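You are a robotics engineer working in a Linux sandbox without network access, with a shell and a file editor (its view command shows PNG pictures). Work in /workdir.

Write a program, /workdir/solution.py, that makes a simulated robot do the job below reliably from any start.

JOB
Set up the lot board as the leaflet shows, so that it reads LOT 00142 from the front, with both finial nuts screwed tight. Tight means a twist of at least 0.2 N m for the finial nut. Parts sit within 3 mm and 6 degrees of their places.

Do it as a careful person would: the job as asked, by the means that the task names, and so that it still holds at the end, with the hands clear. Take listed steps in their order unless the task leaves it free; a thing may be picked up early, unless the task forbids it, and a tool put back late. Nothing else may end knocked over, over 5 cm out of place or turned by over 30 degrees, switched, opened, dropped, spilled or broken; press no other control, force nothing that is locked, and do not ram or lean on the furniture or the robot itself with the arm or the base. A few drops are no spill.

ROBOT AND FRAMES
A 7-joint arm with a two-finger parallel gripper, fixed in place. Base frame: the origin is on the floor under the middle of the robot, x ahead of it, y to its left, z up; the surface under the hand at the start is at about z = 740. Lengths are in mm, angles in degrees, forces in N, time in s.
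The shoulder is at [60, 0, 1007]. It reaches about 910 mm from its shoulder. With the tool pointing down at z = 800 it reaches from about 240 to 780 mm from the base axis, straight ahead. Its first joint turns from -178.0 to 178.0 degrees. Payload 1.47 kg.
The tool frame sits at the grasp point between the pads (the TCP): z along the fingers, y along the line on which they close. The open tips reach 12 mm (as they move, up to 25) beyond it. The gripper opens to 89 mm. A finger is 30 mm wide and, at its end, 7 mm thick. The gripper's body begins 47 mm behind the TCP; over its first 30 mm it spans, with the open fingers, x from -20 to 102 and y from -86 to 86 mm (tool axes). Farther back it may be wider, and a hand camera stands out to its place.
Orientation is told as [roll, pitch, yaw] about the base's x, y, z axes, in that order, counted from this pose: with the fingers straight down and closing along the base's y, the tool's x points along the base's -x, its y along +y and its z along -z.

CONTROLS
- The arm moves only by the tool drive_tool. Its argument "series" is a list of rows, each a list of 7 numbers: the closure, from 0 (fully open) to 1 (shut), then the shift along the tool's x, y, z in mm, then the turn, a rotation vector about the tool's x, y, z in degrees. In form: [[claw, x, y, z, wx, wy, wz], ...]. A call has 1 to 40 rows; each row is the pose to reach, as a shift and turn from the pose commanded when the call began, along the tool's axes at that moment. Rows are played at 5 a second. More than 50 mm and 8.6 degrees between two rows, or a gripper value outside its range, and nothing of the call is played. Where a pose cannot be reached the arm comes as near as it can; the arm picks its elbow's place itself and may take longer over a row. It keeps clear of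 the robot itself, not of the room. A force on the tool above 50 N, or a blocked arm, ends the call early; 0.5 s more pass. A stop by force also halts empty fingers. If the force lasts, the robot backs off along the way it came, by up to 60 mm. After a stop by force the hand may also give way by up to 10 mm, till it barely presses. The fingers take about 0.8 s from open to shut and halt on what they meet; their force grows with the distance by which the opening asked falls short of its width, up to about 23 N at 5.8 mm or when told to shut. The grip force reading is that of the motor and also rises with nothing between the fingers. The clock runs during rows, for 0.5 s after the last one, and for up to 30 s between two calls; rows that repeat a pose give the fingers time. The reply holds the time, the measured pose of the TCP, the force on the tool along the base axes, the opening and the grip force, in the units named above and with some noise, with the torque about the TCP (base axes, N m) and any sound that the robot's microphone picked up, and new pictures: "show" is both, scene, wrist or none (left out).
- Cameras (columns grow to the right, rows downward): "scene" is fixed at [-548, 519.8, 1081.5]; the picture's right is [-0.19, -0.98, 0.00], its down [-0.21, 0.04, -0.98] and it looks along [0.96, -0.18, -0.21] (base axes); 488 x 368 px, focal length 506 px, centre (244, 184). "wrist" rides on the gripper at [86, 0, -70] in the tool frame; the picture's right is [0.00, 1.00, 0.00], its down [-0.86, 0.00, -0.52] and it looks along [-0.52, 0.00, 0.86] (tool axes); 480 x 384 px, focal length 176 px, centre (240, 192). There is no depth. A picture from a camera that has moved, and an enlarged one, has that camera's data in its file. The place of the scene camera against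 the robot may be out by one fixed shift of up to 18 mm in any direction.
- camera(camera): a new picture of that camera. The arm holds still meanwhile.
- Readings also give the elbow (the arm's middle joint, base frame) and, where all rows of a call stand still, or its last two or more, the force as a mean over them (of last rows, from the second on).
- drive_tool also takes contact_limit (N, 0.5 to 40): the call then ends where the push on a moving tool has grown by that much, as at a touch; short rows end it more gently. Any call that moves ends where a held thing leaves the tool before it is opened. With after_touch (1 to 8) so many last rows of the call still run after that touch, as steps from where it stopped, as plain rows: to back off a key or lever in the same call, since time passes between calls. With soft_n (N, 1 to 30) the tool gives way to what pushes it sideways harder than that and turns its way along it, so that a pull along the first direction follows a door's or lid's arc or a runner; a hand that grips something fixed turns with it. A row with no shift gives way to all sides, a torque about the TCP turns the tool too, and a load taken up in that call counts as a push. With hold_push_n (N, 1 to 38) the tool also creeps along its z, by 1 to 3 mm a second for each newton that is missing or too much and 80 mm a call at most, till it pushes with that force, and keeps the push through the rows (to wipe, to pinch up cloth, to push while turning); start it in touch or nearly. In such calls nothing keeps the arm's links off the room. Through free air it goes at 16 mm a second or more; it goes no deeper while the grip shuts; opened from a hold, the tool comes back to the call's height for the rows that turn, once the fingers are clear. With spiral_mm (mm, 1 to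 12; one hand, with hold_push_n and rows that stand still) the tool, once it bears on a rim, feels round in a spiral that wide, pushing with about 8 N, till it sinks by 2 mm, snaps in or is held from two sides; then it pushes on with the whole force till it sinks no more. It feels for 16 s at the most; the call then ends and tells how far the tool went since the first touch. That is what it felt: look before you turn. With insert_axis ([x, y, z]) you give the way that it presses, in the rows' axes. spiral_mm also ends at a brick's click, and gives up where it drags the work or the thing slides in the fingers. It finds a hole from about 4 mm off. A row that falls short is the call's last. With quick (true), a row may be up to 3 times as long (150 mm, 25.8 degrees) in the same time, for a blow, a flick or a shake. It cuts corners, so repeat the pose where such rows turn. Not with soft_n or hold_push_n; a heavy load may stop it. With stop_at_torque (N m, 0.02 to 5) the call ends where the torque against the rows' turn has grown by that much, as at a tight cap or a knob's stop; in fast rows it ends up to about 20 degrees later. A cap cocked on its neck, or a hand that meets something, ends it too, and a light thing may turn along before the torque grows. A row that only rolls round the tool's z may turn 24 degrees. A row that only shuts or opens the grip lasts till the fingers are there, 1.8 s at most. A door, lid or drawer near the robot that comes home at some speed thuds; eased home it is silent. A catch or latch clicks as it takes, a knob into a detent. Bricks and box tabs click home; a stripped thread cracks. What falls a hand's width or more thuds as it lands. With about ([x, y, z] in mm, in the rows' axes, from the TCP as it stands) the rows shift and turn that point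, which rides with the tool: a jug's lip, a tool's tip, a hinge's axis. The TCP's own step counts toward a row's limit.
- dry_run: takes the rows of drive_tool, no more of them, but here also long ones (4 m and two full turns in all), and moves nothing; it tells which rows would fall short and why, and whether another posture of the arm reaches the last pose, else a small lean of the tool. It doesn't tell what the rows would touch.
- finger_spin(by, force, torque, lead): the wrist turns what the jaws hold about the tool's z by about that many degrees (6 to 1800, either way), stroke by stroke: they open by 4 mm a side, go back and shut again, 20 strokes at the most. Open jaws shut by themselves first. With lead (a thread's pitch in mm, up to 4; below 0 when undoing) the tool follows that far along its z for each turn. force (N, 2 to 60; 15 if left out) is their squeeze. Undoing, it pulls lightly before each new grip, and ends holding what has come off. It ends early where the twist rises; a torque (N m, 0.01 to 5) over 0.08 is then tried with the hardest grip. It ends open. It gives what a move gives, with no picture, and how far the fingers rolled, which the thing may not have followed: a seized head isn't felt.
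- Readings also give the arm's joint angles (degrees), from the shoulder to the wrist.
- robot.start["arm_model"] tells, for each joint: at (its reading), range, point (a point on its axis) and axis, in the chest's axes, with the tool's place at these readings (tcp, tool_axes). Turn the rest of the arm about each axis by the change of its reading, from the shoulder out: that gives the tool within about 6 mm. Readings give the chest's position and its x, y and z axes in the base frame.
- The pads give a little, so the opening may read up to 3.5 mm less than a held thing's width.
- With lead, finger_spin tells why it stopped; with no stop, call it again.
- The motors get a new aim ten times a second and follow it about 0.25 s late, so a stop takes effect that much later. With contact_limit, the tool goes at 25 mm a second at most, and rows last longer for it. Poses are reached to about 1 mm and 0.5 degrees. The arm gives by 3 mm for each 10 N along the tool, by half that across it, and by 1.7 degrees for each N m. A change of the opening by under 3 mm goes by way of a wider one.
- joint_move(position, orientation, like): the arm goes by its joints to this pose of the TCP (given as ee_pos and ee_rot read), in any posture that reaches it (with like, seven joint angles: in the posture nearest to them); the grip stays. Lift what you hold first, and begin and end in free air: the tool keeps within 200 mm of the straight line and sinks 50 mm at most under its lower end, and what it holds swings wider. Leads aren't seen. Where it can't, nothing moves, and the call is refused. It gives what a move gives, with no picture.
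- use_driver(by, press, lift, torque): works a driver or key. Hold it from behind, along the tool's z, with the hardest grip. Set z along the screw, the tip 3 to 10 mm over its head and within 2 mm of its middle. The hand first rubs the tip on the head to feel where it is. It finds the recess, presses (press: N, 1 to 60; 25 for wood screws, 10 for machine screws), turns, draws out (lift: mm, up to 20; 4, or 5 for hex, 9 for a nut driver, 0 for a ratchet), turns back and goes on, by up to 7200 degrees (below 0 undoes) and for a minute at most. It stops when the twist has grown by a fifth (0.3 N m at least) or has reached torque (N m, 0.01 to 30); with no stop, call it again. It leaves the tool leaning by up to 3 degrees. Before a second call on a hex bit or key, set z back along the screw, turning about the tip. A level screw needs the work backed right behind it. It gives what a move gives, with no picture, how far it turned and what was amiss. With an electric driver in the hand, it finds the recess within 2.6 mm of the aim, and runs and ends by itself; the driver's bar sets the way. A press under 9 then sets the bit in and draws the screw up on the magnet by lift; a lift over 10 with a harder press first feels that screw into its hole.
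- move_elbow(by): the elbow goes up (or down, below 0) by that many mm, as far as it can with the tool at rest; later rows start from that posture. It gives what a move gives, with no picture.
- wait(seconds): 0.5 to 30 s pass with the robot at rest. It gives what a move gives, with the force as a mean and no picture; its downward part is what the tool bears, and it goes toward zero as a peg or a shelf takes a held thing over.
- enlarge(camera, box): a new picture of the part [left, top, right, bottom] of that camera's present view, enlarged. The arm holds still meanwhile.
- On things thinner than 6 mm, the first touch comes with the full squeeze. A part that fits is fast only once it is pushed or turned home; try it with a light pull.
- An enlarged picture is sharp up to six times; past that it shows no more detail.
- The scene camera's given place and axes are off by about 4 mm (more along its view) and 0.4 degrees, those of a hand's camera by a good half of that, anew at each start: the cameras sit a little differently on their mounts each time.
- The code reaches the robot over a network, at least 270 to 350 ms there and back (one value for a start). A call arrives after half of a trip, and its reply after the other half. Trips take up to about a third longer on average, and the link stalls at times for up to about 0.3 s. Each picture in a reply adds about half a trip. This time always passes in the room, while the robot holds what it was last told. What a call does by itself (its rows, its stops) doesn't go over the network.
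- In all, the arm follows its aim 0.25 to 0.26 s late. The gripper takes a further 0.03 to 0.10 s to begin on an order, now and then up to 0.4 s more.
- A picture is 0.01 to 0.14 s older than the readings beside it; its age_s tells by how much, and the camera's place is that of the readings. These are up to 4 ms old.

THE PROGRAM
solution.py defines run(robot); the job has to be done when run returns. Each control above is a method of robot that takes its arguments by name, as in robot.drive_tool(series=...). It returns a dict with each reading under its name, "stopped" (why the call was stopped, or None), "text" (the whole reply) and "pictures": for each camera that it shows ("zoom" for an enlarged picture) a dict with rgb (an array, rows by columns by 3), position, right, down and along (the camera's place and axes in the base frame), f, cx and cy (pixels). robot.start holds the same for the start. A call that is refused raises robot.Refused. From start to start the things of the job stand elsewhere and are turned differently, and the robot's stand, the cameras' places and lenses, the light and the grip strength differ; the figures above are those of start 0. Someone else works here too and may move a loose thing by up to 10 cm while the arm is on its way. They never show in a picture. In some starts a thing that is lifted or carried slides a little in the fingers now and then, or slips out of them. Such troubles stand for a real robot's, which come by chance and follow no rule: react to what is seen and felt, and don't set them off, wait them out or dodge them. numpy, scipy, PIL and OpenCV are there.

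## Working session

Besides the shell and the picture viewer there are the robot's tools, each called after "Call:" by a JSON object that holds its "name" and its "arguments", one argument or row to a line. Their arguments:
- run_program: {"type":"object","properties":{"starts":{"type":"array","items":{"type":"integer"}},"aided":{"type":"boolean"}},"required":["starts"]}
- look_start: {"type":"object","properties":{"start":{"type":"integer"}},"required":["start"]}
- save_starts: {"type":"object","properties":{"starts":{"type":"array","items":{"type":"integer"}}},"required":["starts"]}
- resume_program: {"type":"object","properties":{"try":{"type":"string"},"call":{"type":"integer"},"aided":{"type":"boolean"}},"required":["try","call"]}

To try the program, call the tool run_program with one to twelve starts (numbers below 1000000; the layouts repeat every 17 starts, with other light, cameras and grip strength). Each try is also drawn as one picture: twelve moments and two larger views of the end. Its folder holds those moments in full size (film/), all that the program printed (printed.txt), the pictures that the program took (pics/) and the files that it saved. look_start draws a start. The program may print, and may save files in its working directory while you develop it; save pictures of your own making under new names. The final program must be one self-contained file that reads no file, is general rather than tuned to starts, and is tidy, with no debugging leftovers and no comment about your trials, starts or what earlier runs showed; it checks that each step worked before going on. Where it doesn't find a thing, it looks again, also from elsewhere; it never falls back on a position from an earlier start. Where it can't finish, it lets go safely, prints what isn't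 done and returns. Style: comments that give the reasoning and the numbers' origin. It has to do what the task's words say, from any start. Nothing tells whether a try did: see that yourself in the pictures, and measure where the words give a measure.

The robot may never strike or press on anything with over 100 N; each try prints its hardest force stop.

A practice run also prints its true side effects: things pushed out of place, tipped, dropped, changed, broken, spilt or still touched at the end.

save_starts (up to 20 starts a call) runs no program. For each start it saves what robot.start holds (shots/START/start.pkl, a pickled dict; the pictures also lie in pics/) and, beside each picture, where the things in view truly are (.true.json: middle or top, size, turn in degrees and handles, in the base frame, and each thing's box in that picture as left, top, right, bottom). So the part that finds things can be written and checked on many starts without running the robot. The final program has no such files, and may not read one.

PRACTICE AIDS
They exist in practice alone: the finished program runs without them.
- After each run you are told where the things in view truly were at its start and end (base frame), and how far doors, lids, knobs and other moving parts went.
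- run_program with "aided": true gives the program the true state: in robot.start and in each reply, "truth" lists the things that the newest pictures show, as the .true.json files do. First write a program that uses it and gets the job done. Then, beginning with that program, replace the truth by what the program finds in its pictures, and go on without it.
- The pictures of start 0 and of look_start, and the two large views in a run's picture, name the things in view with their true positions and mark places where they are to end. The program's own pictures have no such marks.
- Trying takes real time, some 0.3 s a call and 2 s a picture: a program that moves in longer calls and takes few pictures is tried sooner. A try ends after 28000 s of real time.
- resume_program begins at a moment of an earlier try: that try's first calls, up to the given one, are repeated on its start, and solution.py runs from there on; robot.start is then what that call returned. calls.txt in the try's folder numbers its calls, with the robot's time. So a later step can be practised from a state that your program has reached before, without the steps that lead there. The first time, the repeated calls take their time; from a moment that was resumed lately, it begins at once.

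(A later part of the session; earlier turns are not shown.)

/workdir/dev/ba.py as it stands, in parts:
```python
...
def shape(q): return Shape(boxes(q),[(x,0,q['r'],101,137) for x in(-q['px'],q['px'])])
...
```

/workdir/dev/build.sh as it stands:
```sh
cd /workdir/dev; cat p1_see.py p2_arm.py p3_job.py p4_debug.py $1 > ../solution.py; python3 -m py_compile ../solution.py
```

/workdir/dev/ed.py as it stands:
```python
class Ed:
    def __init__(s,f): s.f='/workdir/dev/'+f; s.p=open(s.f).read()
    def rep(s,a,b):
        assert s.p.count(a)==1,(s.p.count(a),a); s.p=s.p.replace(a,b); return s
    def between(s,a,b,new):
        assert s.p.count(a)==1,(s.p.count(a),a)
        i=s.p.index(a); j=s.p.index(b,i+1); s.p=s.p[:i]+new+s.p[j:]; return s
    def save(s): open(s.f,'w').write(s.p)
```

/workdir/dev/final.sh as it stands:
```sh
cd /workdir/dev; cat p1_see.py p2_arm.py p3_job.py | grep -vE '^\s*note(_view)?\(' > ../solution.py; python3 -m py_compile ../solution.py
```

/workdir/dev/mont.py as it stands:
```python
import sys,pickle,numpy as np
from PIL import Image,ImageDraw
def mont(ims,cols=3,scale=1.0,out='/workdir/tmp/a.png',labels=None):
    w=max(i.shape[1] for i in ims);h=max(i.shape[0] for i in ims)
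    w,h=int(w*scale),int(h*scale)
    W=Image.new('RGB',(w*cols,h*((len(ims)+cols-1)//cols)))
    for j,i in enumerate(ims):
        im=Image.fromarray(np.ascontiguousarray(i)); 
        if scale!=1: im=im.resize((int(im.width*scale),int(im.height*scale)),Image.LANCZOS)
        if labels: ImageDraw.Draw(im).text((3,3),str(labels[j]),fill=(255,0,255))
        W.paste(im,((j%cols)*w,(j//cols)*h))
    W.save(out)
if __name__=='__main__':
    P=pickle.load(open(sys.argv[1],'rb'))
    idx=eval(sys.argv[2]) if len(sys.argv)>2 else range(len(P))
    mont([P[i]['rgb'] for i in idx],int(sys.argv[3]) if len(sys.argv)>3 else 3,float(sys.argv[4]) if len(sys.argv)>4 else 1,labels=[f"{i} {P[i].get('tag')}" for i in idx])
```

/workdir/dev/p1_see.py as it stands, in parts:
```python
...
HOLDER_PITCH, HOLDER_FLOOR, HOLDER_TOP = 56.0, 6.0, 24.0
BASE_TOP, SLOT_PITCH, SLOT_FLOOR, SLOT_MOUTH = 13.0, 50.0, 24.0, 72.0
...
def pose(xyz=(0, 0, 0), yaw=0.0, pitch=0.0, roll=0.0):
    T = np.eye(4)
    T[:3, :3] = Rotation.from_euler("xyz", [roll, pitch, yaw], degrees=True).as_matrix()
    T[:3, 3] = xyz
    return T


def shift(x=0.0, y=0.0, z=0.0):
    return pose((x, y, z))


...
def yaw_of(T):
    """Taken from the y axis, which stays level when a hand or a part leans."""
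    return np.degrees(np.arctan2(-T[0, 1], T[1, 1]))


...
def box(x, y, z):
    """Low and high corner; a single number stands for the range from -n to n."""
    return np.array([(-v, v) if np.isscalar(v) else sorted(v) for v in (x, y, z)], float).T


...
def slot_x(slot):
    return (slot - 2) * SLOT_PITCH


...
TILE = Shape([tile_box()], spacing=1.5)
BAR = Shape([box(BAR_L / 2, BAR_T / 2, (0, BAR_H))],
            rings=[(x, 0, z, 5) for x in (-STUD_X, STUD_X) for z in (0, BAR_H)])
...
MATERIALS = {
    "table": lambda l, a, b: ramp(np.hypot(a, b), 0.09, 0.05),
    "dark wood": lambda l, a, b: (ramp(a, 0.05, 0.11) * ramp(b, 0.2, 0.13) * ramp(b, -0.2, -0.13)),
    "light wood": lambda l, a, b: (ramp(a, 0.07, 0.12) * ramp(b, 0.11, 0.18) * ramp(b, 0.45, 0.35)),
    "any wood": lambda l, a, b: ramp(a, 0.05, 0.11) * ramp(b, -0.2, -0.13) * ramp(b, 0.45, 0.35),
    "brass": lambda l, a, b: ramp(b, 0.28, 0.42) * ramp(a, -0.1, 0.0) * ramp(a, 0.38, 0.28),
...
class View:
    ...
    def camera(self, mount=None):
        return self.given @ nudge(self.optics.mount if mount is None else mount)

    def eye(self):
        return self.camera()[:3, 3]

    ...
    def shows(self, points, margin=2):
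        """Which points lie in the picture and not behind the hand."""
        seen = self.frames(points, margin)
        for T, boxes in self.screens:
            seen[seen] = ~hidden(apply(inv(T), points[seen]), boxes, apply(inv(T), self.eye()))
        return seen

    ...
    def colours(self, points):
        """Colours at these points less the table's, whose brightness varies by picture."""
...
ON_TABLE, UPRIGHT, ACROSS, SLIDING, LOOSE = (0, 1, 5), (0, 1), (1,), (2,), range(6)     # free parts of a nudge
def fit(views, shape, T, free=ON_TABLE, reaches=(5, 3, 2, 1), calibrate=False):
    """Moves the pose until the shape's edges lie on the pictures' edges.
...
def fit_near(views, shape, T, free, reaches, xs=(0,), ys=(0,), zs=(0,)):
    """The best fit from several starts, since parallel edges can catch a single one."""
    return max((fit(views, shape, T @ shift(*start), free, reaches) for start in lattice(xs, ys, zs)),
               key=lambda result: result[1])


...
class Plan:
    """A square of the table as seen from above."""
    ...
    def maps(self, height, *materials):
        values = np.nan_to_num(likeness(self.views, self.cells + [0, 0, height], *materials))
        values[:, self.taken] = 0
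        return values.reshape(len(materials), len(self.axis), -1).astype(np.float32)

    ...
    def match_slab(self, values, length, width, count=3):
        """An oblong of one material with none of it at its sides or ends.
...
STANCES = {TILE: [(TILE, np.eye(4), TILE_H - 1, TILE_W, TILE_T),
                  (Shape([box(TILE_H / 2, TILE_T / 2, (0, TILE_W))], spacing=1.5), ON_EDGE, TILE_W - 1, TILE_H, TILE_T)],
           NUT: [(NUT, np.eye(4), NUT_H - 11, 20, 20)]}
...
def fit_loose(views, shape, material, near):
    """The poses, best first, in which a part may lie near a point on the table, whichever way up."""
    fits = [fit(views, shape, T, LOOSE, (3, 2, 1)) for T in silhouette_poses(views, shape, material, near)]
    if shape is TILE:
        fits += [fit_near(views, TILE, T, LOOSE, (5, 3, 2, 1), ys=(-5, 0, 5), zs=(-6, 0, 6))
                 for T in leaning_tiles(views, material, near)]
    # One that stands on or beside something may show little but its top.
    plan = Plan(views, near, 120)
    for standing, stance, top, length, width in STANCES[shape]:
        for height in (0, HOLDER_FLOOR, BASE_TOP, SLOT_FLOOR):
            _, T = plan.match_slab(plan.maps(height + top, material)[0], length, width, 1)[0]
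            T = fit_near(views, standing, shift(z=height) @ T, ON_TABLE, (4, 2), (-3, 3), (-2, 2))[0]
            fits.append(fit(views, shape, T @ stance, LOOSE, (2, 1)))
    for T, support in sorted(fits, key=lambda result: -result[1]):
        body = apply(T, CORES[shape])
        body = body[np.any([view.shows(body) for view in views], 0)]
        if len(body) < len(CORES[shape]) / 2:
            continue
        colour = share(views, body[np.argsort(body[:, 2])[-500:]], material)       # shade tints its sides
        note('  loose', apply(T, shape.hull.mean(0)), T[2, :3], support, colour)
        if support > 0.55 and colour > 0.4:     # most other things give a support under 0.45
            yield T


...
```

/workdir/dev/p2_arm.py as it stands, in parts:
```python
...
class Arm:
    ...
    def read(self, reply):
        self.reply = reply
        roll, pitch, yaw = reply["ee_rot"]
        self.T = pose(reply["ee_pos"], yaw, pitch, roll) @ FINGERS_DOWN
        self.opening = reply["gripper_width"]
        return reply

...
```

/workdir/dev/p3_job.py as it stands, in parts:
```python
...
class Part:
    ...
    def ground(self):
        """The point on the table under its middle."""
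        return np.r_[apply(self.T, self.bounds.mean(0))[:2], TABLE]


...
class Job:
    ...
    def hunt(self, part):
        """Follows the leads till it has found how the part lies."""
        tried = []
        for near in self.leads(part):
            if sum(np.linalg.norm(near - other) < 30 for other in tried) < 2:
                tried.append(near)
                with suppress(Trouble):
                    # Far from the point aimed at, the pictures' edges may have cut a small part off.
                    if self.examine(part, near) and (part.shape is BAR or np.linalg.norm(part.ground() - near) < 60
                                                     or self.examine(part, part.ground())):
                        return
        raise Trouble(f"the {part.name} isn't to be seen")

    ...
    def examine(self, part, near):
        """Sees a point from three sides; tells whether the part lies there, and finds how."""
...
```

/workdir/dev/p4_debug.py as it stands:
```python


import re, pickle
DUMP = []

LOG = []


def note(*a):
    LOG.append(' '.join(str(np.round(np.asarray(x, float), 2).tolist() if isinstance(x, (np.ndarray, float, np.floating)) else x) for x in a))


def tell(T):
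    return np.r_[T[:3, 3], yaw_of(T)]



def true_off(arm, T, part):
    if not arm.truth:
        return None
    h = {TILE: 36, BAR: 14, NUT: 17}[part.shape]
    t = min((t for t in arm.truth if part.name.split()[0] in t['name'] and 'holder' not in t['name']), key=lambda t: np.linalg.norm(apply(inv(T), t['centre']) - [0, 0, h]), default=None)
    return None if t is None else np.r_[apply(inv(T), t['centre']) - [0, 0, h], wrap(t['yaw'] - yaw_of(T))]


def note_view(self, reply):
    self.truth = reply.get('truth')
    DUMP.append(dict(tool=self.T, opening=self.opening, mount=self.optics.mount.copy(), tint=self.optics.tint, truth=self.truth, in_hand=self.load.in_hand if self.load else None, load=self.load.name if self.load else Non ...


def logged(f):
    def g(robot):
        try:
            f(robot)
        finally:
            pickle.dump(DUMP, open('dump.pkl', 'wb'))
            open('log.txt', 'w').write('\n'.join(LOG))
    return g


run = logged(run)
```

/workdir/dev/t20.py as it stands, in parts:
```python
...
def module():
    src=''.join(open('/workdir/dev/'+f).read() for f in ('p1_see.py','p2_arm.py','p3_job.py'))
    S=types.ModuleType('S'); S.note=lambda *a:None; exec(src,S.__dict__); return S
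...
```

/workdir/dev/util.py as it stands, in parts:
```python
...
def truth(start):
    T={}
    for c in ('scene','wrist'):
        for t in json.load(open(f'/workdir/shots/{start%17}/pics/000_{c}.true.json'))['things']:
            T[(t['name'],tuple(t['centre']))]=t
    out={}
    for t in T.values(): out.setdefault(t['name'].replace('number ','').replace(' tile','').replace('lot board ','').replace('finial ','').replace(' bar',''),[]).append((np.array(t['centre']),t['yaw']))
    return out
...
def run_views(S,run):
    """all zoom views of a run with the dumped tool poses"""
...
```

View /workdir/tmp/a.png

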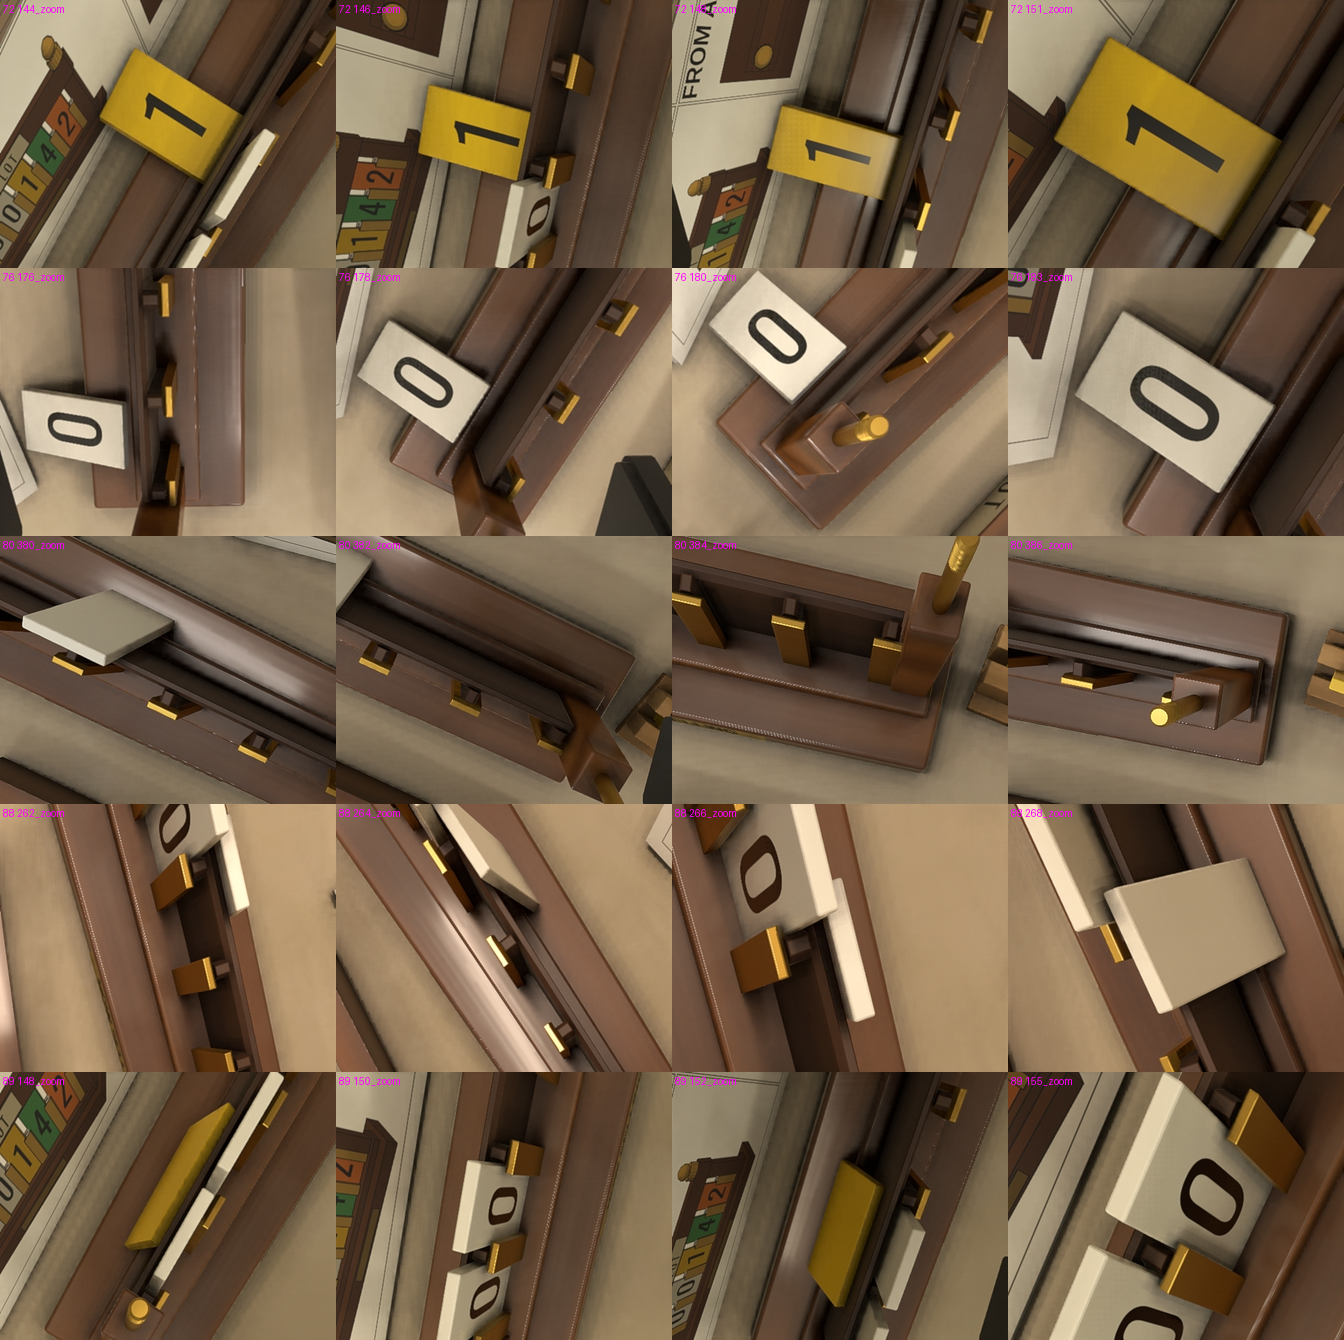

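```bash
cd /workdir/dev; python3 - <<'EOF'
from ed import Ed
e=Ed('p3_job.py')
e.rep('''                    # Far from the point aimed at, the pictures' edges may have cut a small part off.
                    if self.examine(part, near) and (part.shape is BAR or np.linalg.norm(part.ground() - near) < 60
                                                     or self.examine(part, part.ground())):
                        return
''','''                    if not self.examine(part, near):
                        continue
                    if part.shape is not BAR and np.linalg.norm(part.ground() - near) > 60:
                        self.examine(part, part.ground())       # the pictures' edges may have cut it off
                    return
''')
e.save()
EOF
cat > t38.py <<'EOF'
import sys,types,time,re
import numpy as np
from util import *
S=types.ModuleType('S'); S.note=lambda *a:LOG.append(a); LOG=[]; exec(open('p1_see.py').read(),S.__dict__)
np.set_printoptions(precision=2,suppress=True)
def centre(tri):
    ps=[]
    for v in tri:
        C=v.camera(); d=C[:3,:3]@np.r_[(v.size/2-v.centre)/v.f,1]; ps.append(C[:3,3]+d*(740-C[2,3])/d[2])
    return np.array(ps)
for run,true,filled,lim in (('058_start80',(403,383,791),[0],4),('058_start82',(369,505,790),[],4),('055_start85',(339,400,791),[],4)):
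    V=run_views(S,run); log=open(f'/workdir/runs/{run}/log.txt').read()
    F=eval(re.findall(r'calibrate 0 (\[[^\]]*\])',log)[-1]); F=S.pose(F[:3],F[3])
    L=eval(re.findall(r'leaflet (\[[^\]]*\])',log)[-1]); L=S.pose(L[:3],L[3])
    for v in V: v.screens+=[(F,[S.box(156,11,(0,72))]),(F,[S.box((-155,-129),13,(0,139))]),(F,[S.box((129,155),13,(0,139))]),(L@S.pose(roll=-27),[S.box(210,(0,90),(0,297))])]+[(F@S.shift(S.slot_x(k),0,24),[S.box(23,6,(0,74))]) for k in filled]
    i=12;n=0
    while i<len(V)-2 and n<lim:
        tri=V[i:i+3]
        if all(520<v.f<800 and abs(v.eye()[2]-1044)<9 and v.e['load'] is None for v in tri) and np.ptp(centre(tri),axis=0).max()<45:
            near=centre(tri).mean(0); i+=3
            if np.linalg.norm((near-true)[:2])>80: continue
            n+=1; LOG.clear(); t=time.time()
            R=list(S.fit_loose(tri,S.TILE,'0',near))
            print(run,i-3,near,round(time.time()-t,1),len(R))
            for l in LOG[:2]: print('   ',*[np.round(x,2) for x in l[1:]], 'off',np.round(np.linalg.norm(l[1]-true),1))
        else: i+=1
EOF
python3 t38.py
```

```text
058_start80 21 [368.61 388.48 740.  ] 7.7 0
    [412.89 385.82 777.48] [0.22 0.32 0.92] 0.26 0.43 off 17.0
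    [412.98 386.27 775.34] [-0.25  0.32 -0.91] 0.24 0.46 off 18.9
058_start80 42 [401.33 384.34 740.  ] 7.7 0
    [454.3  436.77 757.98] [0.95 0.09 0.31] 0.4 0.09 off 81.3
    [487.42 407.04 764.75] [-1.   -0.05 -0.08] 0.34 0.98 off 91.6
058_start80 45 [406.98 355.5  740.  ] 6.2 1
    [462.18 426.62 766.73] [-1.   -0.01  0.04] 0.58 0.96 off 77.4
    [455.37 433.56 793.44] [-0.57 -0.02  0.82] 0.41 0.93 off 72.8
058_start80 53 [401.08 384.57 740.  ] 7.7 1
    [397.95 379.1  789.74] [ 0.01 -0.15  0.99] 0.67 0.97 off 6.5
    [471.29 417.28 800.91] [-0.04  0.01  1.  ] 0.45 0.99 off 77.1
058_start82 15 [345.05 512.68 740.  ] 7.1 0
    [352.14 605.38 838.7 ] [ 0.1  -0.11  0.99] 0.45 1.0 off 112.8
    [349.6  496.47 806.34] [0.21 0.39 0.9 ] 0.43 0.3 off 26.8
058_start82 21 [401.48 541.31 740.  ] 7.1 0
    [416.28 568.7  763.74] [0.96 0.27 0.11] 0.53 0.03 off 83.6
    [402.28 576.61 762.05] [ 1.   -0.07  0.01] 0.48 0.81 off 83.8
058_start82 33 [344.39 511.27 740.  ] 7.4 1
    [370.05 503.51 802.82] [ 0.13 -0.31  0.94] 0.57 0.61 off 13.0
    [381.98 570.3  796.22] [-0.94 -0.33  0.06] 0.31 0.98 off 66.9
058_start82 43 [344.33 512.01 740.  ] 7.4 1
    [442.87 540.87 766.71] [-1.   -0.   -0.05] 0.57 0.52 off 85.4
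    [442.41 541.36 761.56] [-0.99 -0.01  0.1 ] 0.56 0.3 off 86.7
055_start85 13 [300.25 421.31 740.  ] 8.0 0
    [405.37 429.04 778.04] [ 0.03 -0.    1.  ] 0.48 0.76 off 73.6
    [409.59 421.91 785.17] [-0.02 -0.    1.  ] 0.47 0.97 off 74.1
055_start85 30 [303.26 421.75 740.  ] 8.2 3
    [339.52 400.7  791.45] [-0.   -0.27  0.96] 0.88 0.96 off 1.0
    [339.12 400.19 798.69] [-0.01 -0.32  0.95] 0.74 0.65 off 7.7
055_start85 33 [367.54 344.19 740.  ] 6.8 0
    [438.04 403.95 781.09] [-1.    0.08  0.  ] 0.36 1.0 off 99.6
    [425.05 414.1  781.85] [-1.   -0.01  0.04] 0.3 0.32 off 87.7
055_start85 40 [300.62 425.61 740.  ] 8.0 3
    [338.34 399.35 791.75] [-0.   -0.21  0.98] 0.8 0.96 off 1.2
    [338.94 399.93 784.29] [-0.   -0.17  0.99] 0.7 0.7 off 6.7
```

```bash
cd /workdir; sh dev/final.sh; cd dev; sed -i 's/(L@S.pose(roll=-27),\[S.box(210,(0,90),(0,297))\])/(L@S.pose(roll=-27),[S.box(230,(-10,90),(-10,317))])/' t38.py; python3 t38.py
```

```text
058_start80 21 [368.61 388.48 740.  ] 8.2 0
    [396.72 376.79 806.17] [-0.   -0.15  0.99] 0.52 0.48 off 17.6
    [412.89 385.82 777.48] [0.22 0.32 0.92] 0.26 0.43 off 17.0
058_start80 42 [401.33 384.34 740.  ] 8.2 0
    [378.84 376.15 807.22] [0.7  0.69 0.18] 0.4 0.67 off 29.9
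    [482.68 405.28 773.33] [-1.   -0.03  0.02] 0.31 0.78 off 84.6
058_start80 45 [406.98 355.5  740.  ] 6.6 1
    [472.27 422.51 796.  ] [-0.34 -0.03  0.94] 0.57 1.0 off 79.9
    [465.23 426.46 791.06] [-0.02 -0.01  1.  ] 0.48 0.99 off 75.9
058_start80 53 [401.08 384.57 740.  ] 8.0 1
    [397.95 379.1  789.74] [ 0.01 -0.15  0.99] 0.67 0.97 off 6.5
    [471.26 417.34 800.82] [-0.04  0.01  1.  ] 0.46 0.99 off 77.0
058_start82 15 [345.05 512.68 740.  ] 6.5 0
    [352.14 605.38 838.7 ] [ 0.1  -0.11  0.99] 0.45 1.0 off 112.8
    [357.62 608.22 790.06] [-0.05 -0.03  1.  ] 0.35 0.98 off 103.8
058_start82 21 [401.48 541.31 740.  ] 7.4 0
    [389.62 593.4  768.38] [-1.    0.06  0.08] 0.53 1.0 off 93.3
    [404.9  578.17 765.72] [-0.99  0.07  0.15] 0.51 0.65 off 85.0
058_start82 33 [344.39 511.27 740.  ] 7.7 0
    [379.15 508.85 793.02] [0.06 0.47 0.88] 0.44 0.91 off 11.3
    [379.88 507.92 793.05] [0.08 0.47 0.88] 0.43 0.89 off 11.7
058_start82 43 [344.33 512.01 740.  ] 6.9 0
    [436.95 542.44 761.91] [-0.98  0.15  0.16] 0.68 0.23 off 82.5
    [440.44 541.26 767.57] [-1.    0.05  0.03] 0.54 0.47 off 83.2
055_start85 13 [300.25 421.31 740.  ] 7.4 0
    [333.02 395.36 780.08] [ 0.1  -0.59  0.8 ] 0.36 0.12 off 13.3
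    [410.09 419.02 802.02] [-0.03 -0.01  1.  ] 0.33 0.98 off 74.4
055_start85 30 [303.26 421.75 740.  ] 7.7 2
    [339.52 400.7  791.45] [-0.   -0.27  0.96] 0.88 0.96 off 1.0
    [339.55 400.72 783.78] [ 0.   -0.19  0.98] 0.67 0.72 off 7.3
055_start85 33 [367.54 344.19 740.  ] 6.6 0
    [464.36 364.33 772.19] [-0.06  0.06  1.  ] 0.34 0.89 off 131.7
    [464.62 363.2  775.55] [-0.07  0.05  1.  ] 0.27 0.91 off 131.8
055_start85 40 [300.62 425.61 740.  ] 7.9 2
    [338.34 399.35 791.75] [-0.   -0.21  0.98] 0.8 0.96 off 1.2
    [338.94 399.93 784.29] [-0.   -0.17  0.99] 0.7 0.7 off 6.7
```

```bash
cd /workdir/dev; cat > t40.py <<'EOF'
import sys,types,time,re
import numpy as np
from util import *
S=types.ModuleType('S'); S.note=lambda *a:LOG.append(a); LOG=[]; exec(open('p1_see.py').read(),S.__dict__)
np.set_printoptions(precision=2,suppress=True)
ims=[]
for run,i,filled in (('058_start80',42,[0]),('058_start82',15,[])):
    V=run_views(S,run); log=open(f'/workdir/runs/{run}/log.txt').read()
    F=eval(re.findall(r'calibrate 0 (\[[^\]]*\])',log)[-1]); F=S.pose(F[:3],F[3])
    L=eval(re.findall(r'leaflet (\[[^\]]*\])',log)[-1]); L=S.pose(L[:3],L[3])
    print(L[:3,3],S.yaw_of(L),truth(int(run[-2:])).get('leaflet'))
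    for v in V[i:i+3]:
        v.screens+=[(F,[S.box(156,11,(0,72))]),(L@S.pose(roll=-27),[S.box(230,(-10,90),(-10,317))])]+[(F@S.shift(S.slot_x(k),0,24),[S.box(23,6,(0,74))]) for k in filled]
        h,w=v.rgb.shape[:2]; u,t=np.meshgrid(np.arange(w)+.5,np.arange(h)+.5)
        C=v.camera(); d=np.stack([(u-v.centre[0])/v.f,(t-v.centre[1])/v.f,np.ones_like(u)],-1).reshape(-1,3)@C[:3,:3].T
        P=C[:3,3]+d*((741-C[2,3])/d[:,2])[:,None]
        like=S.MATERIALS['0'](*v.colours(P).T).reshape(h,w); sh=v.shows(P).reshape(h,w)
        im=v.rgb.copy(); im[like>.5]=(255,0,255); im[~sh]//=2
        ims+=[v.rgb,im]
mont(ims,6,0.55)
EOF
python3 t40.py
```

```text
[606.07 339.61 740.  ] -29.999999999999996 [(array([652., 429., 873.]), -29.0)]
[506.13 475.14 740.  ] -45.00000000000001 [(array([573., 540., 873.]), -44.0)]
```

View /workdir/tmp/a.png

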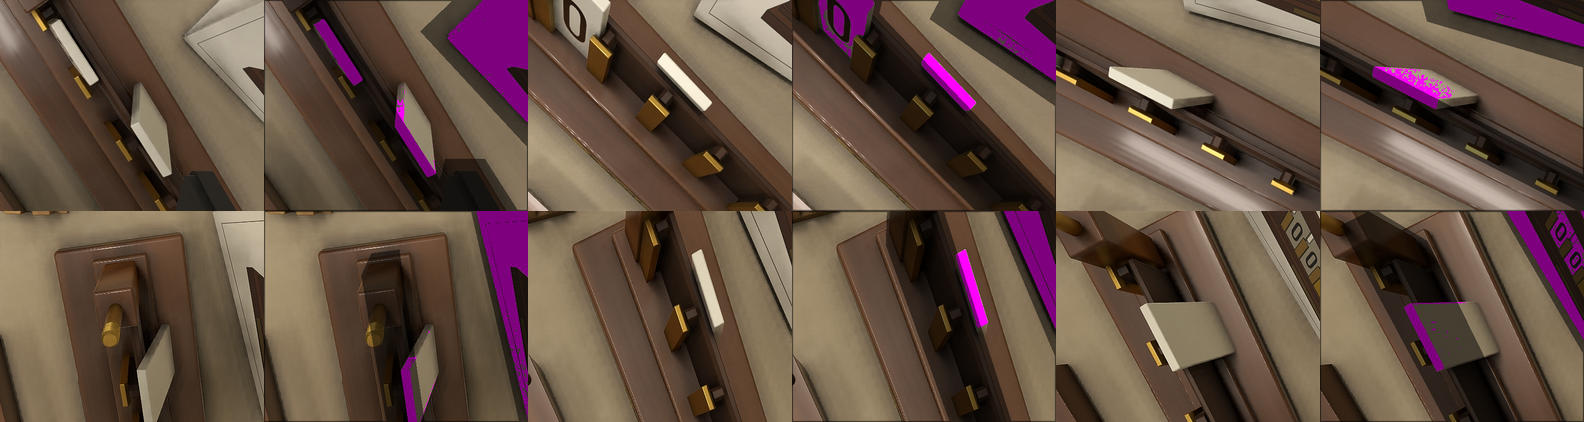

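```bash
cd /workdir/dev; cp p1_see.py p1_b055.py; sed -i 's/S.box(230,(-10,90),(-10,317))/S.box(210,(0,90),(0,297))/' t38.py; python3 - <<'EOF'
from ed import Ed
e=Ed('p1_see.py')
e.between('''    # One that stands on or beside something may show little but its top.
''','''    for T, support in sorted(fits, key=lambda result: -result[1]):''','''    # One that stands on something, or leans against it, may show little but its top.
    plan = Plan(views, near, 120)
    for standing, stance, top, length, width in STANCES[shape]:
        for height in (0, HOLDER_FLOOR, BASE_TOP, SLOT_FLOOR):
            for _, T in plan.match_slab(plan.maps(height + top, material)[0], length, width, 2):
                T = fit_near(views, standing, shift(z=height) @ T, ON_TABLE, (4, 2), (-3, 3), (-2, 2))[0]
                fits += [fit(views, shape, T @ pose((0, 0, top), roll=lean) @ shift(z=-top) @ stance, LOOSE, reaches)
                         for lean, reaches in ((0, (2, 1)), (-15, (4, 2, 1)), (15, (4, 2, 1)))]
''')
e.save()
EOF
python3 t38.py
```

```text
058_start80 21 [368.61 388.48 740.  ] 13.6 2
    [402.61 382.72 791.02] [-0.01 -0.31  0.95] 0.97 1.0 off 0.5
    [399.73 380.99 789.94] [ 0.02 -0.22  0.97] 0.74 1.0 off 4.0
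058_start80 42 [401.33 384.34 740.  ] 12.7 3
    [402.38 382.73 791.19] [-0.   -0.31  0.95] 0.98 0.99 off 0.7
    [402.86 463.31 834.2 ] [0.39 0.02 0.92] 0.85 1.0 off 91.2
058_start80 45 [406.98 355.5  740.  ] 9.6 5
    [402.26 382.83 790.49] [-0.   -0.31  0.95] 0.98 0.94 off 0.9
    [400.61 381.69 789.86] [ 0.01 -0.26  0.97] 0.65 0.94 off 3.0
058_start80 53 [401.08 384.57 740.  ] 12.2 2
    [402.14 382.95 791.08] [-0.   -0.31  0.95] 0.98 0.98 off 0.9
    [397.95 379.1  789.74] [ 0.01 -0.15  0.99] 0.67 0.97 off 6.5
058_start82 15 [345.05 512.68 740.  ] 10.8 6
    [371.16 505.84 790.72] [ 0.   -0.25  0.97] 0.9 0.89 off 2.4
    [368.16 503.64 789.92] [ 0.01 -0.15  0.99] 0.69 0.91 off 1.6
058_start82 21 [401.48 541.31 740.  ] 11.3 1
    [395.13 594.85 767.9 ] [-0.98 -0.2  -0.05] 0.62 0.74 off 96.1
    [480.62 511.02 758.16] [-0.94 -0.31  0.16] 0.54 0.42 off 116.2
058_start82 33 [344.39 511.27 740.  ] 11.8 2
    [338.14 567.91 857.72] [-0.01 -0.36  0.93] 0.59 0.97 off 97.5
    [370.05 503.51 802.82] [ 0.13 -0.31  0.94] 0.57 0.61 off 13.0
058_start82 43 [344.33 512.01 740.  ] 10.7 3
    [371.25 506.01 790.96] [ 0.   -0.25  0.97] 0.9 0.9 off 2.6
    [440.03 550.65 770.7 ] [-0.9  -0.24  0.36] 0.78 0.06 off 86.6
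055_start85 13 [300.25 421.31 740.  ] 10.9 2
    [339.24 400.22 791.72] [-0.   -0.26  0.97] 0.9 0.94 off 0.8
    [340.45 399.48 801.46] [-0.01 -0.24  0.97] 0.56 0.47 off 10.6
055_start85 30 [303.26 421.75 740.  ] 11.1 7
    [339.48 400.72 791.44] [-0.   -0.27  0.96] 0.92 0.96 off 1.0
    [339.52 400.7  791.45] [-0.   -0.27  0.96] 0.88 0.96 off 1.0
055_start85 33 [367.54 344.19 740.  ] 10.2 1
    [436.14 410.42 790.31] [-0.06  0.01  1.  ] 0.55 0.98 off 97.7
    [443.76 403.39 812.18] [-0.14 -0.01  0.99] 0.55 0.99 off 106.9
055_start85 40 [300.62 425.61 740.  ] 11.3 8
    [339.51 400.45 792.38] [-0.   -0.26  0.97] 0.96 0.96 off 1.5
    [338.34 399.35 791.75] [-0.   -0.21  0.98] 0.8 0.96 off 1.2
```

```bash
cd /workdir/dev; python3 - <<'EOF'
from ed import Ed
e=Ed('p1_see.py')
e.rep('''                fits += [fit(views, shape, T @ pose((0, 0, top), roll=lean) @ shift(z=-top) @ stance, LOOSE, reaches)
                         for lean, reaches in ((0, (2, 1)), (-15, (4, 2, 1)), (15, (4, 2, 1)))]
''','''                fits.append(fit(views, shape, T @ stance, LOOSE, (2, 1)))
                for lean in (-15, 15) * (shape is TILE):
                    leaning = T @ pose((0, 0, top), roll=lean) @ shift(z=-top)
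                    fits.append(fit(views, shape, leaning @ stance, LOOSE, (4, 2, 1)))
''')
e.save()
EOF
cd ..; sh dev/build.sh; cat dev/verdict.py
```

```text
"""compact per-run summary from logs"""
import sys,glob,re
for run in sys.argv[1:]:
    for d in sorted(glob.glob(f'/workdir/runs/{run}*'),key=lambda d:int(d.split('start')[1])):
        try: L=open(d+'/log.txt').read().split('\n')
        except: L=[]
        ev=[l.strip()[:70] for l in L if re.match(r'\s*(TROUBLE|spiral|caught|SHORT|found again|tip )',l)]
        print(d.split('/')[-1],' | '.join(ev))
```

Call:
{"name": "run_program", "arguments": {
  "starts": [152,153,154,155,156,157,158,159,160,161,162,163]
}}

```text
start 152: the program ran to its end; ended at 1061 s after 347 calls; force stops 0; side effects: none; picture: runs/059_start152/film.png
truly, at the start (base frame, mm): lot board frame middle [355.0, 469.0, 809.0], turned 132.0 degrees; number zero tile middle [172.0, 674.0, 782.0], turned -53.0 degrees; number zero tile middle [703.0, 216.0, 782.0], turned -15.0 degrees; number one tile middle [541.0, 260.0, 782.0], turned -15.0 degrees; number four tile middle [139.0, 719.0, 782.0], turned -53.0 degrees; number two tile middle [595.0, 245.0, 782.0], turned -15.0 degrees; header bar middle [267.0, 367.0, 754.0], turned -48.0 degrees; finial nut middle [97.0, 528.0, 757.0], turned 120.0 degrees; finial nut middle [482.0, 304.0, 757.0], turned 135.0 degrees; number seven tile middle [206.0, 629.0, 782.0], turned -53.0 degrees; tile holder middle [172.0, 674.0, 752.0], turned -53.0 degrees
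truly, at the end (base frame, mm): lot board frame middle [355.0, 469.0, 809.0], turned 132.0 degrees; number zero tile middle [389.0, 431.0, 800.0], turned 132.0 degrees; number zero tile middle [422.0, 394.0, 800.0], turned 132.0 degrees; number one tile middle [355.0, 469.0, 800.0], turned 132.0 degrees; number four tile middle [322.0, 505.0, 800.0], turned 132.0 degrees; number two tile middle [288.0, 543.0, 800.0], turned 132.0 degrees; header bar middle [355.0, 470.0, 852.0], turned 132.0 degrees; finial nut middle [260.0, 574.0, 883.0], turned -33.0 degrees; finial nut middle [450.0, 363.0, 883.0], turned -76.0 degrees
Trying again: the finial nut slipped out of the fingers.
Done: the board reads LOT 00142, and both finial nuts are tight.

start 153: the program ran to its end; ended at 1033 s after 336 calls; force stops 0; side effects: none; picture: runs/059_start153/film.png
truly, at the start (base frame, mm): lot board frame middle [366.0, 342.0, 809.0], turned -50.0 degrees; number zero tile middle [120.0, 545.0, 782.0], turned -60.0 degrees; number zero tile middle [678.0, 37.0, 782.0], turned -39.0 degrees; number one tile middle [547.0, 143.0, 782.0], turned -39.0 degrees; number four tile middle [92.0, 593.0, 782.0], turned -60.0 degrees; number two tile middle [591.0, 108.0, 782.0], turned -39.0 degrees; header bar middle [310.0, 187.0, 754.0], turned 137.0 degrees; finial nut middle [170.0, 348.0, 757.0], turned 166.0 degrees; finial nut middle [516.0, 51.0, 757.0], turned 148.0 degrees; leaflet middle [610.0, 371.0, 873.0], turned -43.0 degrees; number nine tile middle [634.0, 73.0, 782.0], turned -39.0 degrees; tile holder middle [613.0, 90.0, 752.0], turned -39.0 degrees
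truly, at the end (base frame, mm): lot board frame middle [365.0, 341.0, 809.0], turned -50.0 degrees; number zero tile middle [333.0, 379.0, 800.0], turned -51.0 degrees; number zero tile middle [301.0, 418.0, 800.0], turned -50.0 degrees; number one tile middle [365.0, 341.0, 800.0], turned -50.0 degrees; number four tile middle [397.0, 302.0, 800.0], turned -50.0 degrees; number two tile middle [429.0, 263.0, 800.0], turned -50.0 degrees; header bar middle [365.0, 340.0, 852.0], turned -51.0 degrees; finial nut middle [274.0, 450.0, 883.0], turned -19.0 degrees; finial nut middle [456.0, 232.0, 883.0], turned -122.0 degrees
Trying again: the finial nut has moved.
Done: the board reads LOT 00142, and both finial nuts are tight.

start 154: the program ran to its end; ended at 1016 s after 332 calls; force stops 0; side effects: none; picture: runs/059_start154/film.png
truly, at the start (base frame, mm): lot board frame middle [386.0, 422.0, 809.0], turned 157.0 degrees; number zero tile middle [161.0, 600.0, 782.0], turned -7.0 degrees; number zero tile middle [671.0, 118.0, 782.0], turned -73.0 degrees; number one tile middle [623.0, 279.0, 782.0], turned -73.0 degrees; number four tile middle [106.0, 607.0, 782.0], turned -7.0 degrees; number two tile middle [639.0, 225.0, 782.0], turned -73.0 degrees; header bar middle [390.0, 121.0, 754.0], turned -47.0 degrees; finial nut middle [148.0, 450.0, 757.0], turned 75.0 degrees; finial nut middle [447.0, 188.0, 757.0], turned 158.0 degrees; number seven tile middle [217.0, 593.0, 782.0], turned -7.0 degrees; tile holder middle [161.0, 600.0, 752.0], turned -7.0 degrees
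truly, at the end (base frame, mm): lot board frame middle [386.0, 422.0, 809.0], turned 157.0 degrees; number zero tile middle [431.0, 402.0, 800.0], turned 157.0 degrees; number zero tile middle [477.0, 382.0, 800.0], turned 157.0 degrees; number one tile middle [385.0, 422.0, 800.0], turned 157.0 degrees; number four tile middle [340.0, 442.0, 800.0], turned 157.0 degrees; number two tile middle [294.0, 461.0, 800.0], turned 157.0 degrees; header bar middle [385.0, 421.0, 852.0], turned 157.0 degrees; finial nut middle [255.0, 478.0, 883.0], turned -23.0 degrees; finial nut middle [516.0, 366.0, 883.0], turned -84.0 degrees
Done: the board reads LOT 00142, and both finial nuts are tight.

start 155: the program ran to its end; ended at 1088 s after 337 calls; force stops 0; side effects: none; picture: runs/059_start155/film.png
truly, at the start (base frame, mm): lot board frame middle [370.0, 277.0, 809.0], turned 66.0 degrees; number zero tile middle [225.0, 536.0, 782.0], turned -33.0 degrees; number zero tile middle [621.0, 56.0, 782.0], turned -43.0 degrees; number one tile middle [498.0, 170.0, 782.0], turned -43.0 degrees; number four tile middle [178.0, 567.0, 782.0], turned -33.0 degrees; number two tile middle [539.0, 132.0, 782.0], turned -43.0 degrees; header bar middle [521.0, -50.0, 754.0], turned -39.0 degrees; finial nut middle [205.0, 443.0, 757.0], turned -106.0 degrees; finial nut middle [487.0, 78.0, 757.0], turned 55.0 degrees; number nine tile middle [580.0, 94.0, 782.0], turned -43.0 degrees; tile holder middle [560.0, 113.0, 752.0], turned -43.0 degrees
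truly, at the end (base frame, mm): lot board frame middle [370.0, 277.0, 809.0], turned 66.0 degrees; header bar middle [370.0, 278.0, 852.0], turned 66.0 degrees; finial nut middle [427.0, 407.0, 883.0], turned 73.0 degrees; finial nut middle [312.0, 148.0, 883.0], turned 46.0 degrees
Trying again: the finial nut has moved.
Done: the board reads LOT 00142, and both finial nuts are tight.

start 156: the program ran to its end; ended at 1045 s after 362 calls; force stops 0; side effects: none; picture: runs/059_start156/film.png
truly, at the start (base frame, mm): lot board frame middle [356.0, 376.0, 809.0], turned -41.0 degrees; number zero tile middle [291.0, 623.0, 782.0], turned -49.0 degrees; number zero tile middle [657.0, 129.0, 782.0], turned -26.0 degrees; number one tile middle [505.0, 202.0, 782.0], turned -26.0 degrees; number four tile middle [255.0, 666.0, 782.0], turned -49.0 degrees; number two tile middle [556.0, 178.0, 782.0], turned -26.0 degrees; header bar middle [276.0, 279.0, 754.0], turned -52.0 degrees; finial nut middle [111.0, 414.0, 757.0], turned 115.0 degrees; finial nut middle [470.0, 90.0, 757.0], turned 137.0 degrees; number seven tile middle [328.0, 581.0, 782.0], turned -49.0 degrees; tile holder middle [291.0, 623.0, 752.0], turned -49.0 degrees
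truly, at the end (base frame, mm): lot board frame middle [355.0, 375.0, 809.0], turned -41.0 degrees; number zero tile middle [317.0, 408.0, 800.0], turned -41.0 degrees; number zero tile middle [280.0, 441.0, 800.0], turned -41.0 degrees; number one tile middle [355.0, 375.0, 800.0], turned -41.0 degrees; number four tile middle [393.0, 342.0, 800.0], turned -41.0 degrees; number two tile middle [430.0, 310.0, 800.0], turned -41.0 degrees; header bar middle [355.0, 376.0, 852.0], turned -41.0 degrees; finial nut middle [248.0, 469.0, 883.0], turned -36.0 degrees; finial nut middle [462.0, 282.0, 883.0], turned -111.0 degrees
Trying again: the header bar slipped out of the fingers.
Done: the board reads LOT 00142, and both finial nuts are tight.

start 157: the program ran to its end; ended at 1014 s after 340 calls; force stops 0; side effects: none; picture: runs/059_start157/film.png
truly, at the start (base frame, mm): lot board frame middle [465.0, 274.0, 809.0], turned -46.0 degrees; number zero tile middle [300.0, 553.0, 782.0], turned -56.0 degrees; number zero tile middle [754.0, -49.0, 782.0], turned -34.0 degrees; number one tile middle [615.0, 46.0, 782.0], turned -34.0 degrees; number four tile middle [269.0, 599.0, 782.0], turned -56.0 degrees; number two tile middle [662.0, 15.0, 782.0], turned -34.0 degrees; header bar middle [388.0, 155.0, 754.0], turned 153.0 degrees; finial nut middle [186.0, 375.0, 757.0], turned 150.0 degrees; finial nut middle [500.0, -49.0, 757.0], turned 170.0 degrees; leaflet middle [589.0, 386.0, 873.0], turned -46.0 degrees
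truly, at the end (base frame, mm): lot board frame middle [465.0, 274.0, 809.0], turned -46.0 degrees; number zero tile middle [430.0, 310.0, 800.0], turned -46.0 degrees; number zero tile middle [394.0, 345.0, 800.0], turned -46.0 degrees; number one tile middle [464.0, 274.0, 800.0], turned -46.0 degrees; number four tile middle [500.0, 238.0, 800.0], turned -46.0 degrees; number two tile middle [535.0, 203.0, 800.0], turned -46.0 degrees; header bar middle [466.0, 274.0, 852.0], turned -46.0 degrees; finial nut middle [365.0, 375.0, 883.0], turned 17.0 degrees; finial nut middle [564.0, 172.0, 883.0], turned -71.0 degrees
Done: the board reads LOT 00142, and both finial nuts are tight.

start 158: the program ran to its end; ended at 1380 s after 335 calls; force stops 0; side effects: none; picture: runs/059_start158/film.png
truly, at the start (base frame, mm): lot board frame middle [419.0, 316.0, 809.0], turned 141.0 degrees; number zero tile middle [206.0, 569.0, 782.0], turned -25.0 degrees; number zero tile middle [738.0, 41.0, 782.0], turned -35.0 degrees; number one tile middle [601.0, 139.0, 782.0], turned -35.0 degrees; number four tile middle [155.0, 592.0, 782.0], turned -25.0 degrees; number two tile middle [647.0, 106.0, 782.0], turned -35.0 degrees; header bar middle [544.0, 377.0, 754.0], turned -45.0 degrees; finial nut middle [347.0, 220.0, 757.0], turned -157.0 degrees; finial nut middle [479.0, 106.0, 757.0], turned -156.0 degrees; number seven tile middle [256.0, 545.0, 782.0], turned -25.0 degrees; leaflet middle [590.0, 567.0, 873.0], turned -36.0 degrees; tile holder middle [206.0, 569.0, 752.0], turned -25.0 degrees
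truly, at the end (base frame, mm): lot board frame middle [416.0, 314.0, 809.0], turned 140.0 degrees; number zero tile middle [493.0, 249.0, 800.0], turned 140.0 degrees; header bar middle [417.0, 314.0, 852.0], turned 140.0 degrees; finial nut middle [308.0, 406.0, 883.0], turned 163.0 degrees; finial nut middle [525.0, 223.0, 883.0], turned -53.0 degrees
Done: the board reads LOT 00142, and both finial nuts are tight.

start 159: the program ran to its end; ended at 1002 s after 333 calls; force stops 0; side effects: none; picture: runs/059_start159/film.png
truly, at the start (base frame, mm): lot board frame middle [427.0, -126.0, 809.0], turned -93.0 degrees; number zero tile middle [459.0, 162.0, 782.0], turned -72.0 degrees; number zero tile middle [479.0, -551.0, 782.0], turned -114.0 degrees; number one tile middle [548.0, -397.0, 782.0], turned -114.0 degrees; number four tile middle [442.0, 216.0, 782.0], turned -72.0 degrees; number two tile middle [525.0, -448.0, 782.0], turned -114.0 degrees; header bar middle [264.0, -286.0, 754.0], turned -98.0 degrees; finial nut middle [321.0, 51.0, 757.0], turned 93.0 degrees; finial nut middle [357.0, -402.0, 757.0], turned 60.0 degrees; number nine tile middle [502.0, -500.0, 782.0], turned -114.0 degrees
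truly, at the end (base frame, mm): lot board frame middle [427.0, -126.0, 809.0], turned -93.0 degrees; number zero tile middle [429.0, -77.0, 800.0], turned -93.0 degrees; number zero tile middle [433.0, -26.0, 800.0], turned -93.0 degrees; number one tile middle [427.0, -126.0, 800.0], turned -93.0 degrees; number four tile middle [424.0, -176.0, 800.0], turned -93.0 degrees; header bar middle [427.0, -125.0, 852.0], turned -93.0 degrees; finial nut middle [435.0, 16.0, 883.0], turned -41.0 degrees; finial nut middle [419.0, -268.0, 883.0], turned -168.0 degrees
Done: the board reads LOT 00142, and both finial nuts are tight.

start 160: the program ran to its end; ended at 1101 s after 336 calls; force stops 0; side effects: none; picture: runs/059_start160/film.png
truly, at the start (base frame, mm): lot board frame middle [334.0, 440.0, 809.0], turned -58.0 degrees; number zero tile middle [65.0, 629.0, 782.0], turned -13.0 degrees; number zero tile middle [537.0, 93.0, 782.0], turned -55.0 degrees; number one tile middle [439.0, 229.0, 782.0], turned -55.0 degrees; number four tile middle [11.0, 642.0, 782.0], turned -13.0 degrees; number two tile middle [472.0, 184.0, 782.0], turned -55.0 degrees; header bar middle [207.0, 403.0, 754.0], turned 133.0 degrees; finial nut middle [-1.0, 466.0, 757.0], turned -65.0 degrees; finial nut middle [337.0, 221.0, 757.0], turned 43.0 degrees; number nine tile middle [504.0, 138.0, 782.0], turned -55.0 degrees; tile holder middle [488.0, 161.0, 752.0], turned -55.0 degrees
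truly, at the end (base frame, mm): lot board frame middle [334.0, 440.0, 809.0], turned -59.0 degrees; number zero tile middle [308.0, 482.0, 800.0], turned -59.0 degrees; number zero tile middle [282.0, 525.0, 800.0], turned -59.0 degrees; number one tile middle [334.0, 441.0, 800.0], turned -59.0 degrees; number four tile middle [360.0, 397.0, 800.0], turned -59.0 degrees; number two tile middle [386.0, 354.0, 800.0], turned -59.0 degrees; header bar middle [335.0, 440.0, 852.0], turned -59.0 degrees; finial nut middle [260.0, 561.0, 883.0], turned 127.0 degrees; finial nut middle [408.0, 319.0, 883.0], turned 133.0 degrees
Done: the board reads LOT 00142, and both finial nuts are tight.

start 161: the program ran to its end; ended at 1240 s after 424 calls; force stops 0; side effects: none; picture: runs/059_start161/film.png
truly, at the start (base frame, mm): lot board frame middle [506.0, -124.0, 809.0], turned -89.0 degrees; number zero tile middle [469.0, 187.0, 782.0], turned -85.0 degrees; number zero tile middle [535.0, -526.0, 782.0], turned -69.0 degrees; number one tile middle [475.0, -369.0, 782.0], turned -69.0 degrees; number four tile middle [464.0, 243.0, 782.0], turned -85.0 degrees; number two tile middle [495.0, -421.0, 782.0], turned -69.0 degrees; header bar middle [383.0, -63.0, 754.0], turned 96.0 degrees; finial nut middle [329.0, 124.0, 757.0], turned -179.0 degrees; finial nut middle [290.0, -249.0, 757.0], turned -173.0 degrees; number nine tile middle [515.0, -473.0, 782.0], turned -69.0 degrees; tile holder middle [505.0, -447.0, 752.0], turned -69.0 degrees; leaflet middle [742.0, -140.0, 873.0], turned -73.0 degrees; number seven tile middle [474.0, 131.0, 782.0], turned -85.0 degrees
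truly, at the end (base frame, mm): lot board frame middle [506.0, -123.0, 809.0], turned -89.0 degrees; number zero tile middle [505.0, -74.0, 800.0], turned -89.0 degrees; number zero tile middle [505.0, -23.0, 800.0], turned -89.0 degrees; number one tile middle [506.0, -124.0, 800.0], turned -89.0 degrees; number four tile middle [507.0, -173.0, 800.0], turned -89.0 degrees; number two tile middle [507.0, -224.0, 800.0], turned -89.0 degrees; header bar middle [507.0, -124.0, 852.0], turned -89.0 degrees; finial nut middle [504.0, 19.0, 883.0], turned 31.0 degrees; finial nut middle [508.0, -265.0, 883.0], turned 119.0 degrees
Trying again: the finial nut slipped out of the fingers.
Done: the board reads LOT 00142, and both finial nuts are tight.

start 162: the program ran to its end; ended at 939 s after 313 calls; force stops 0; side effects: none; picture: runs/059_start162/film.png
truly, at the start (base frame, mm): lot board frame middle [457.0, 414.0, 809.0], turned -41.0 degrees; number zero tile middle [193.0, 584.0, 782.0], turned -42.0 degrees; number zero tile middle [694.0, 100.0, 782.0], turned -64.0 degrees; number one tile middle [620.0, 251.0, 782.0], turned -64.0 degrees; number four tile middle [151.0, 622.0, 782.0], turned -42.0 degrees; number two tile middle [645.0, 200.0, 782.0], turned -64.0 degrees; header bar middle [341.0, 268.0, 754.0], turned -39.0 degrees; finial nut middle [246.0, 442.0, 757.0], turned 154.0 degrees; finial nut middle [489.0, 113.0, 757.0], turned 61.0 degrees; number seven tile middle [234.0, 547.0, 782.0], turned -42.0 degrees; tile holder middle [193.0, 584.0, 752.0], turned -42.0 degrees
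truly, at the end (base frame, mm): lot board frame middle [457.0, 414.0, 809.0], turned -41.0 degrees; number zero tile middle [419.0, 446.0, 800.0], turned -41.0 degrees; number zero tile middle [381.0, 479.0, 800.0], turned -41.0 degrees; number one tile middle [456.0, 414.0, 800.0], turned -41.0 degrees; number four tile middle [495.0, 381.0, 800.0], turned -41.0 degrees; number two tile middle [533.0, 349.0, 800.0], turned -41.0 degrees; header bar middle [457.0, 414.0, 852.0], turned -40.0 degrees; finial nut middle [349.0, 506.0, 883.0], turned -36.0 degrees; finial nut middle [565.0, 322.0, 883.0], turned 171.0 degrees
Done: the board reads LOT 00142, and both finial nuts are tight.

start 163: the program ran to its end; ended at 1345 s after 346 calls; force stops 0; side effects: none; picture: runs/059_start163/film.png
truly, at the start (base frame, mm): lot board frame middle [345.0, 434.0, 809.0], turned -61.0 degrees; number zero tile middle [110.0, 660.0, 782.0], turned -69.0 degrees; number zero tile middle [631.0, 111.0, 782.0], turned -68.0 degrees; number one tile middle [569.0, 267.0, 782.0], turned -68.0 degrees; number four tile middle [90.0, 713.0, 782.0], turned -69.0 degrees; number two tile middle [590.0, 215.0, 782.0], turned -68.0 degrees; header bar middle [247.0, 329.0, 754.0], turned 138.0 degrees; finial nut middle [87.0, 539.0, 757.0], turned -12.0 degrees; finial nut middle [437.0, 167.0, 757.0], turned 157.0 degrees; number nine tile middle [610.0, 163.0, 782.0], turned -68.0 degrees; tile holder middle [600.0, 189.0, 752.0], turned -68.0 degrees
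truly, at the end (base frame, mm): lot board frame middle [343.0, 434.0, 809.0], turned -61.0 degrees; number zero tile middle [319.0, 478.0, 800.0], turned -61.0 degrees; number zero tile middle [296.0, 522.0, 800.0], turned -61.0 degrees; number one tile middle [344.0, 434.0, 800.0], turned -61.0 degrees; number four tile middle [367.0, 390.0, 800.0], turned -62.0 degrees; number two tile middle [391.0, 346.0, 800.0], turned -61.0 degrees; header bar middle [343.0, 433.0, 852.0], turned -61.0 degrees; finial nut middle [275.0, 559.0, 883.0], turned 143.0 degrees; finial nut middle [411.0, 309.0, 883.0], turned -129.0 degrees
Trying again: the finial nut has moved.
Done: the board reads LOT 00142, and both finial nuts are tight.
```

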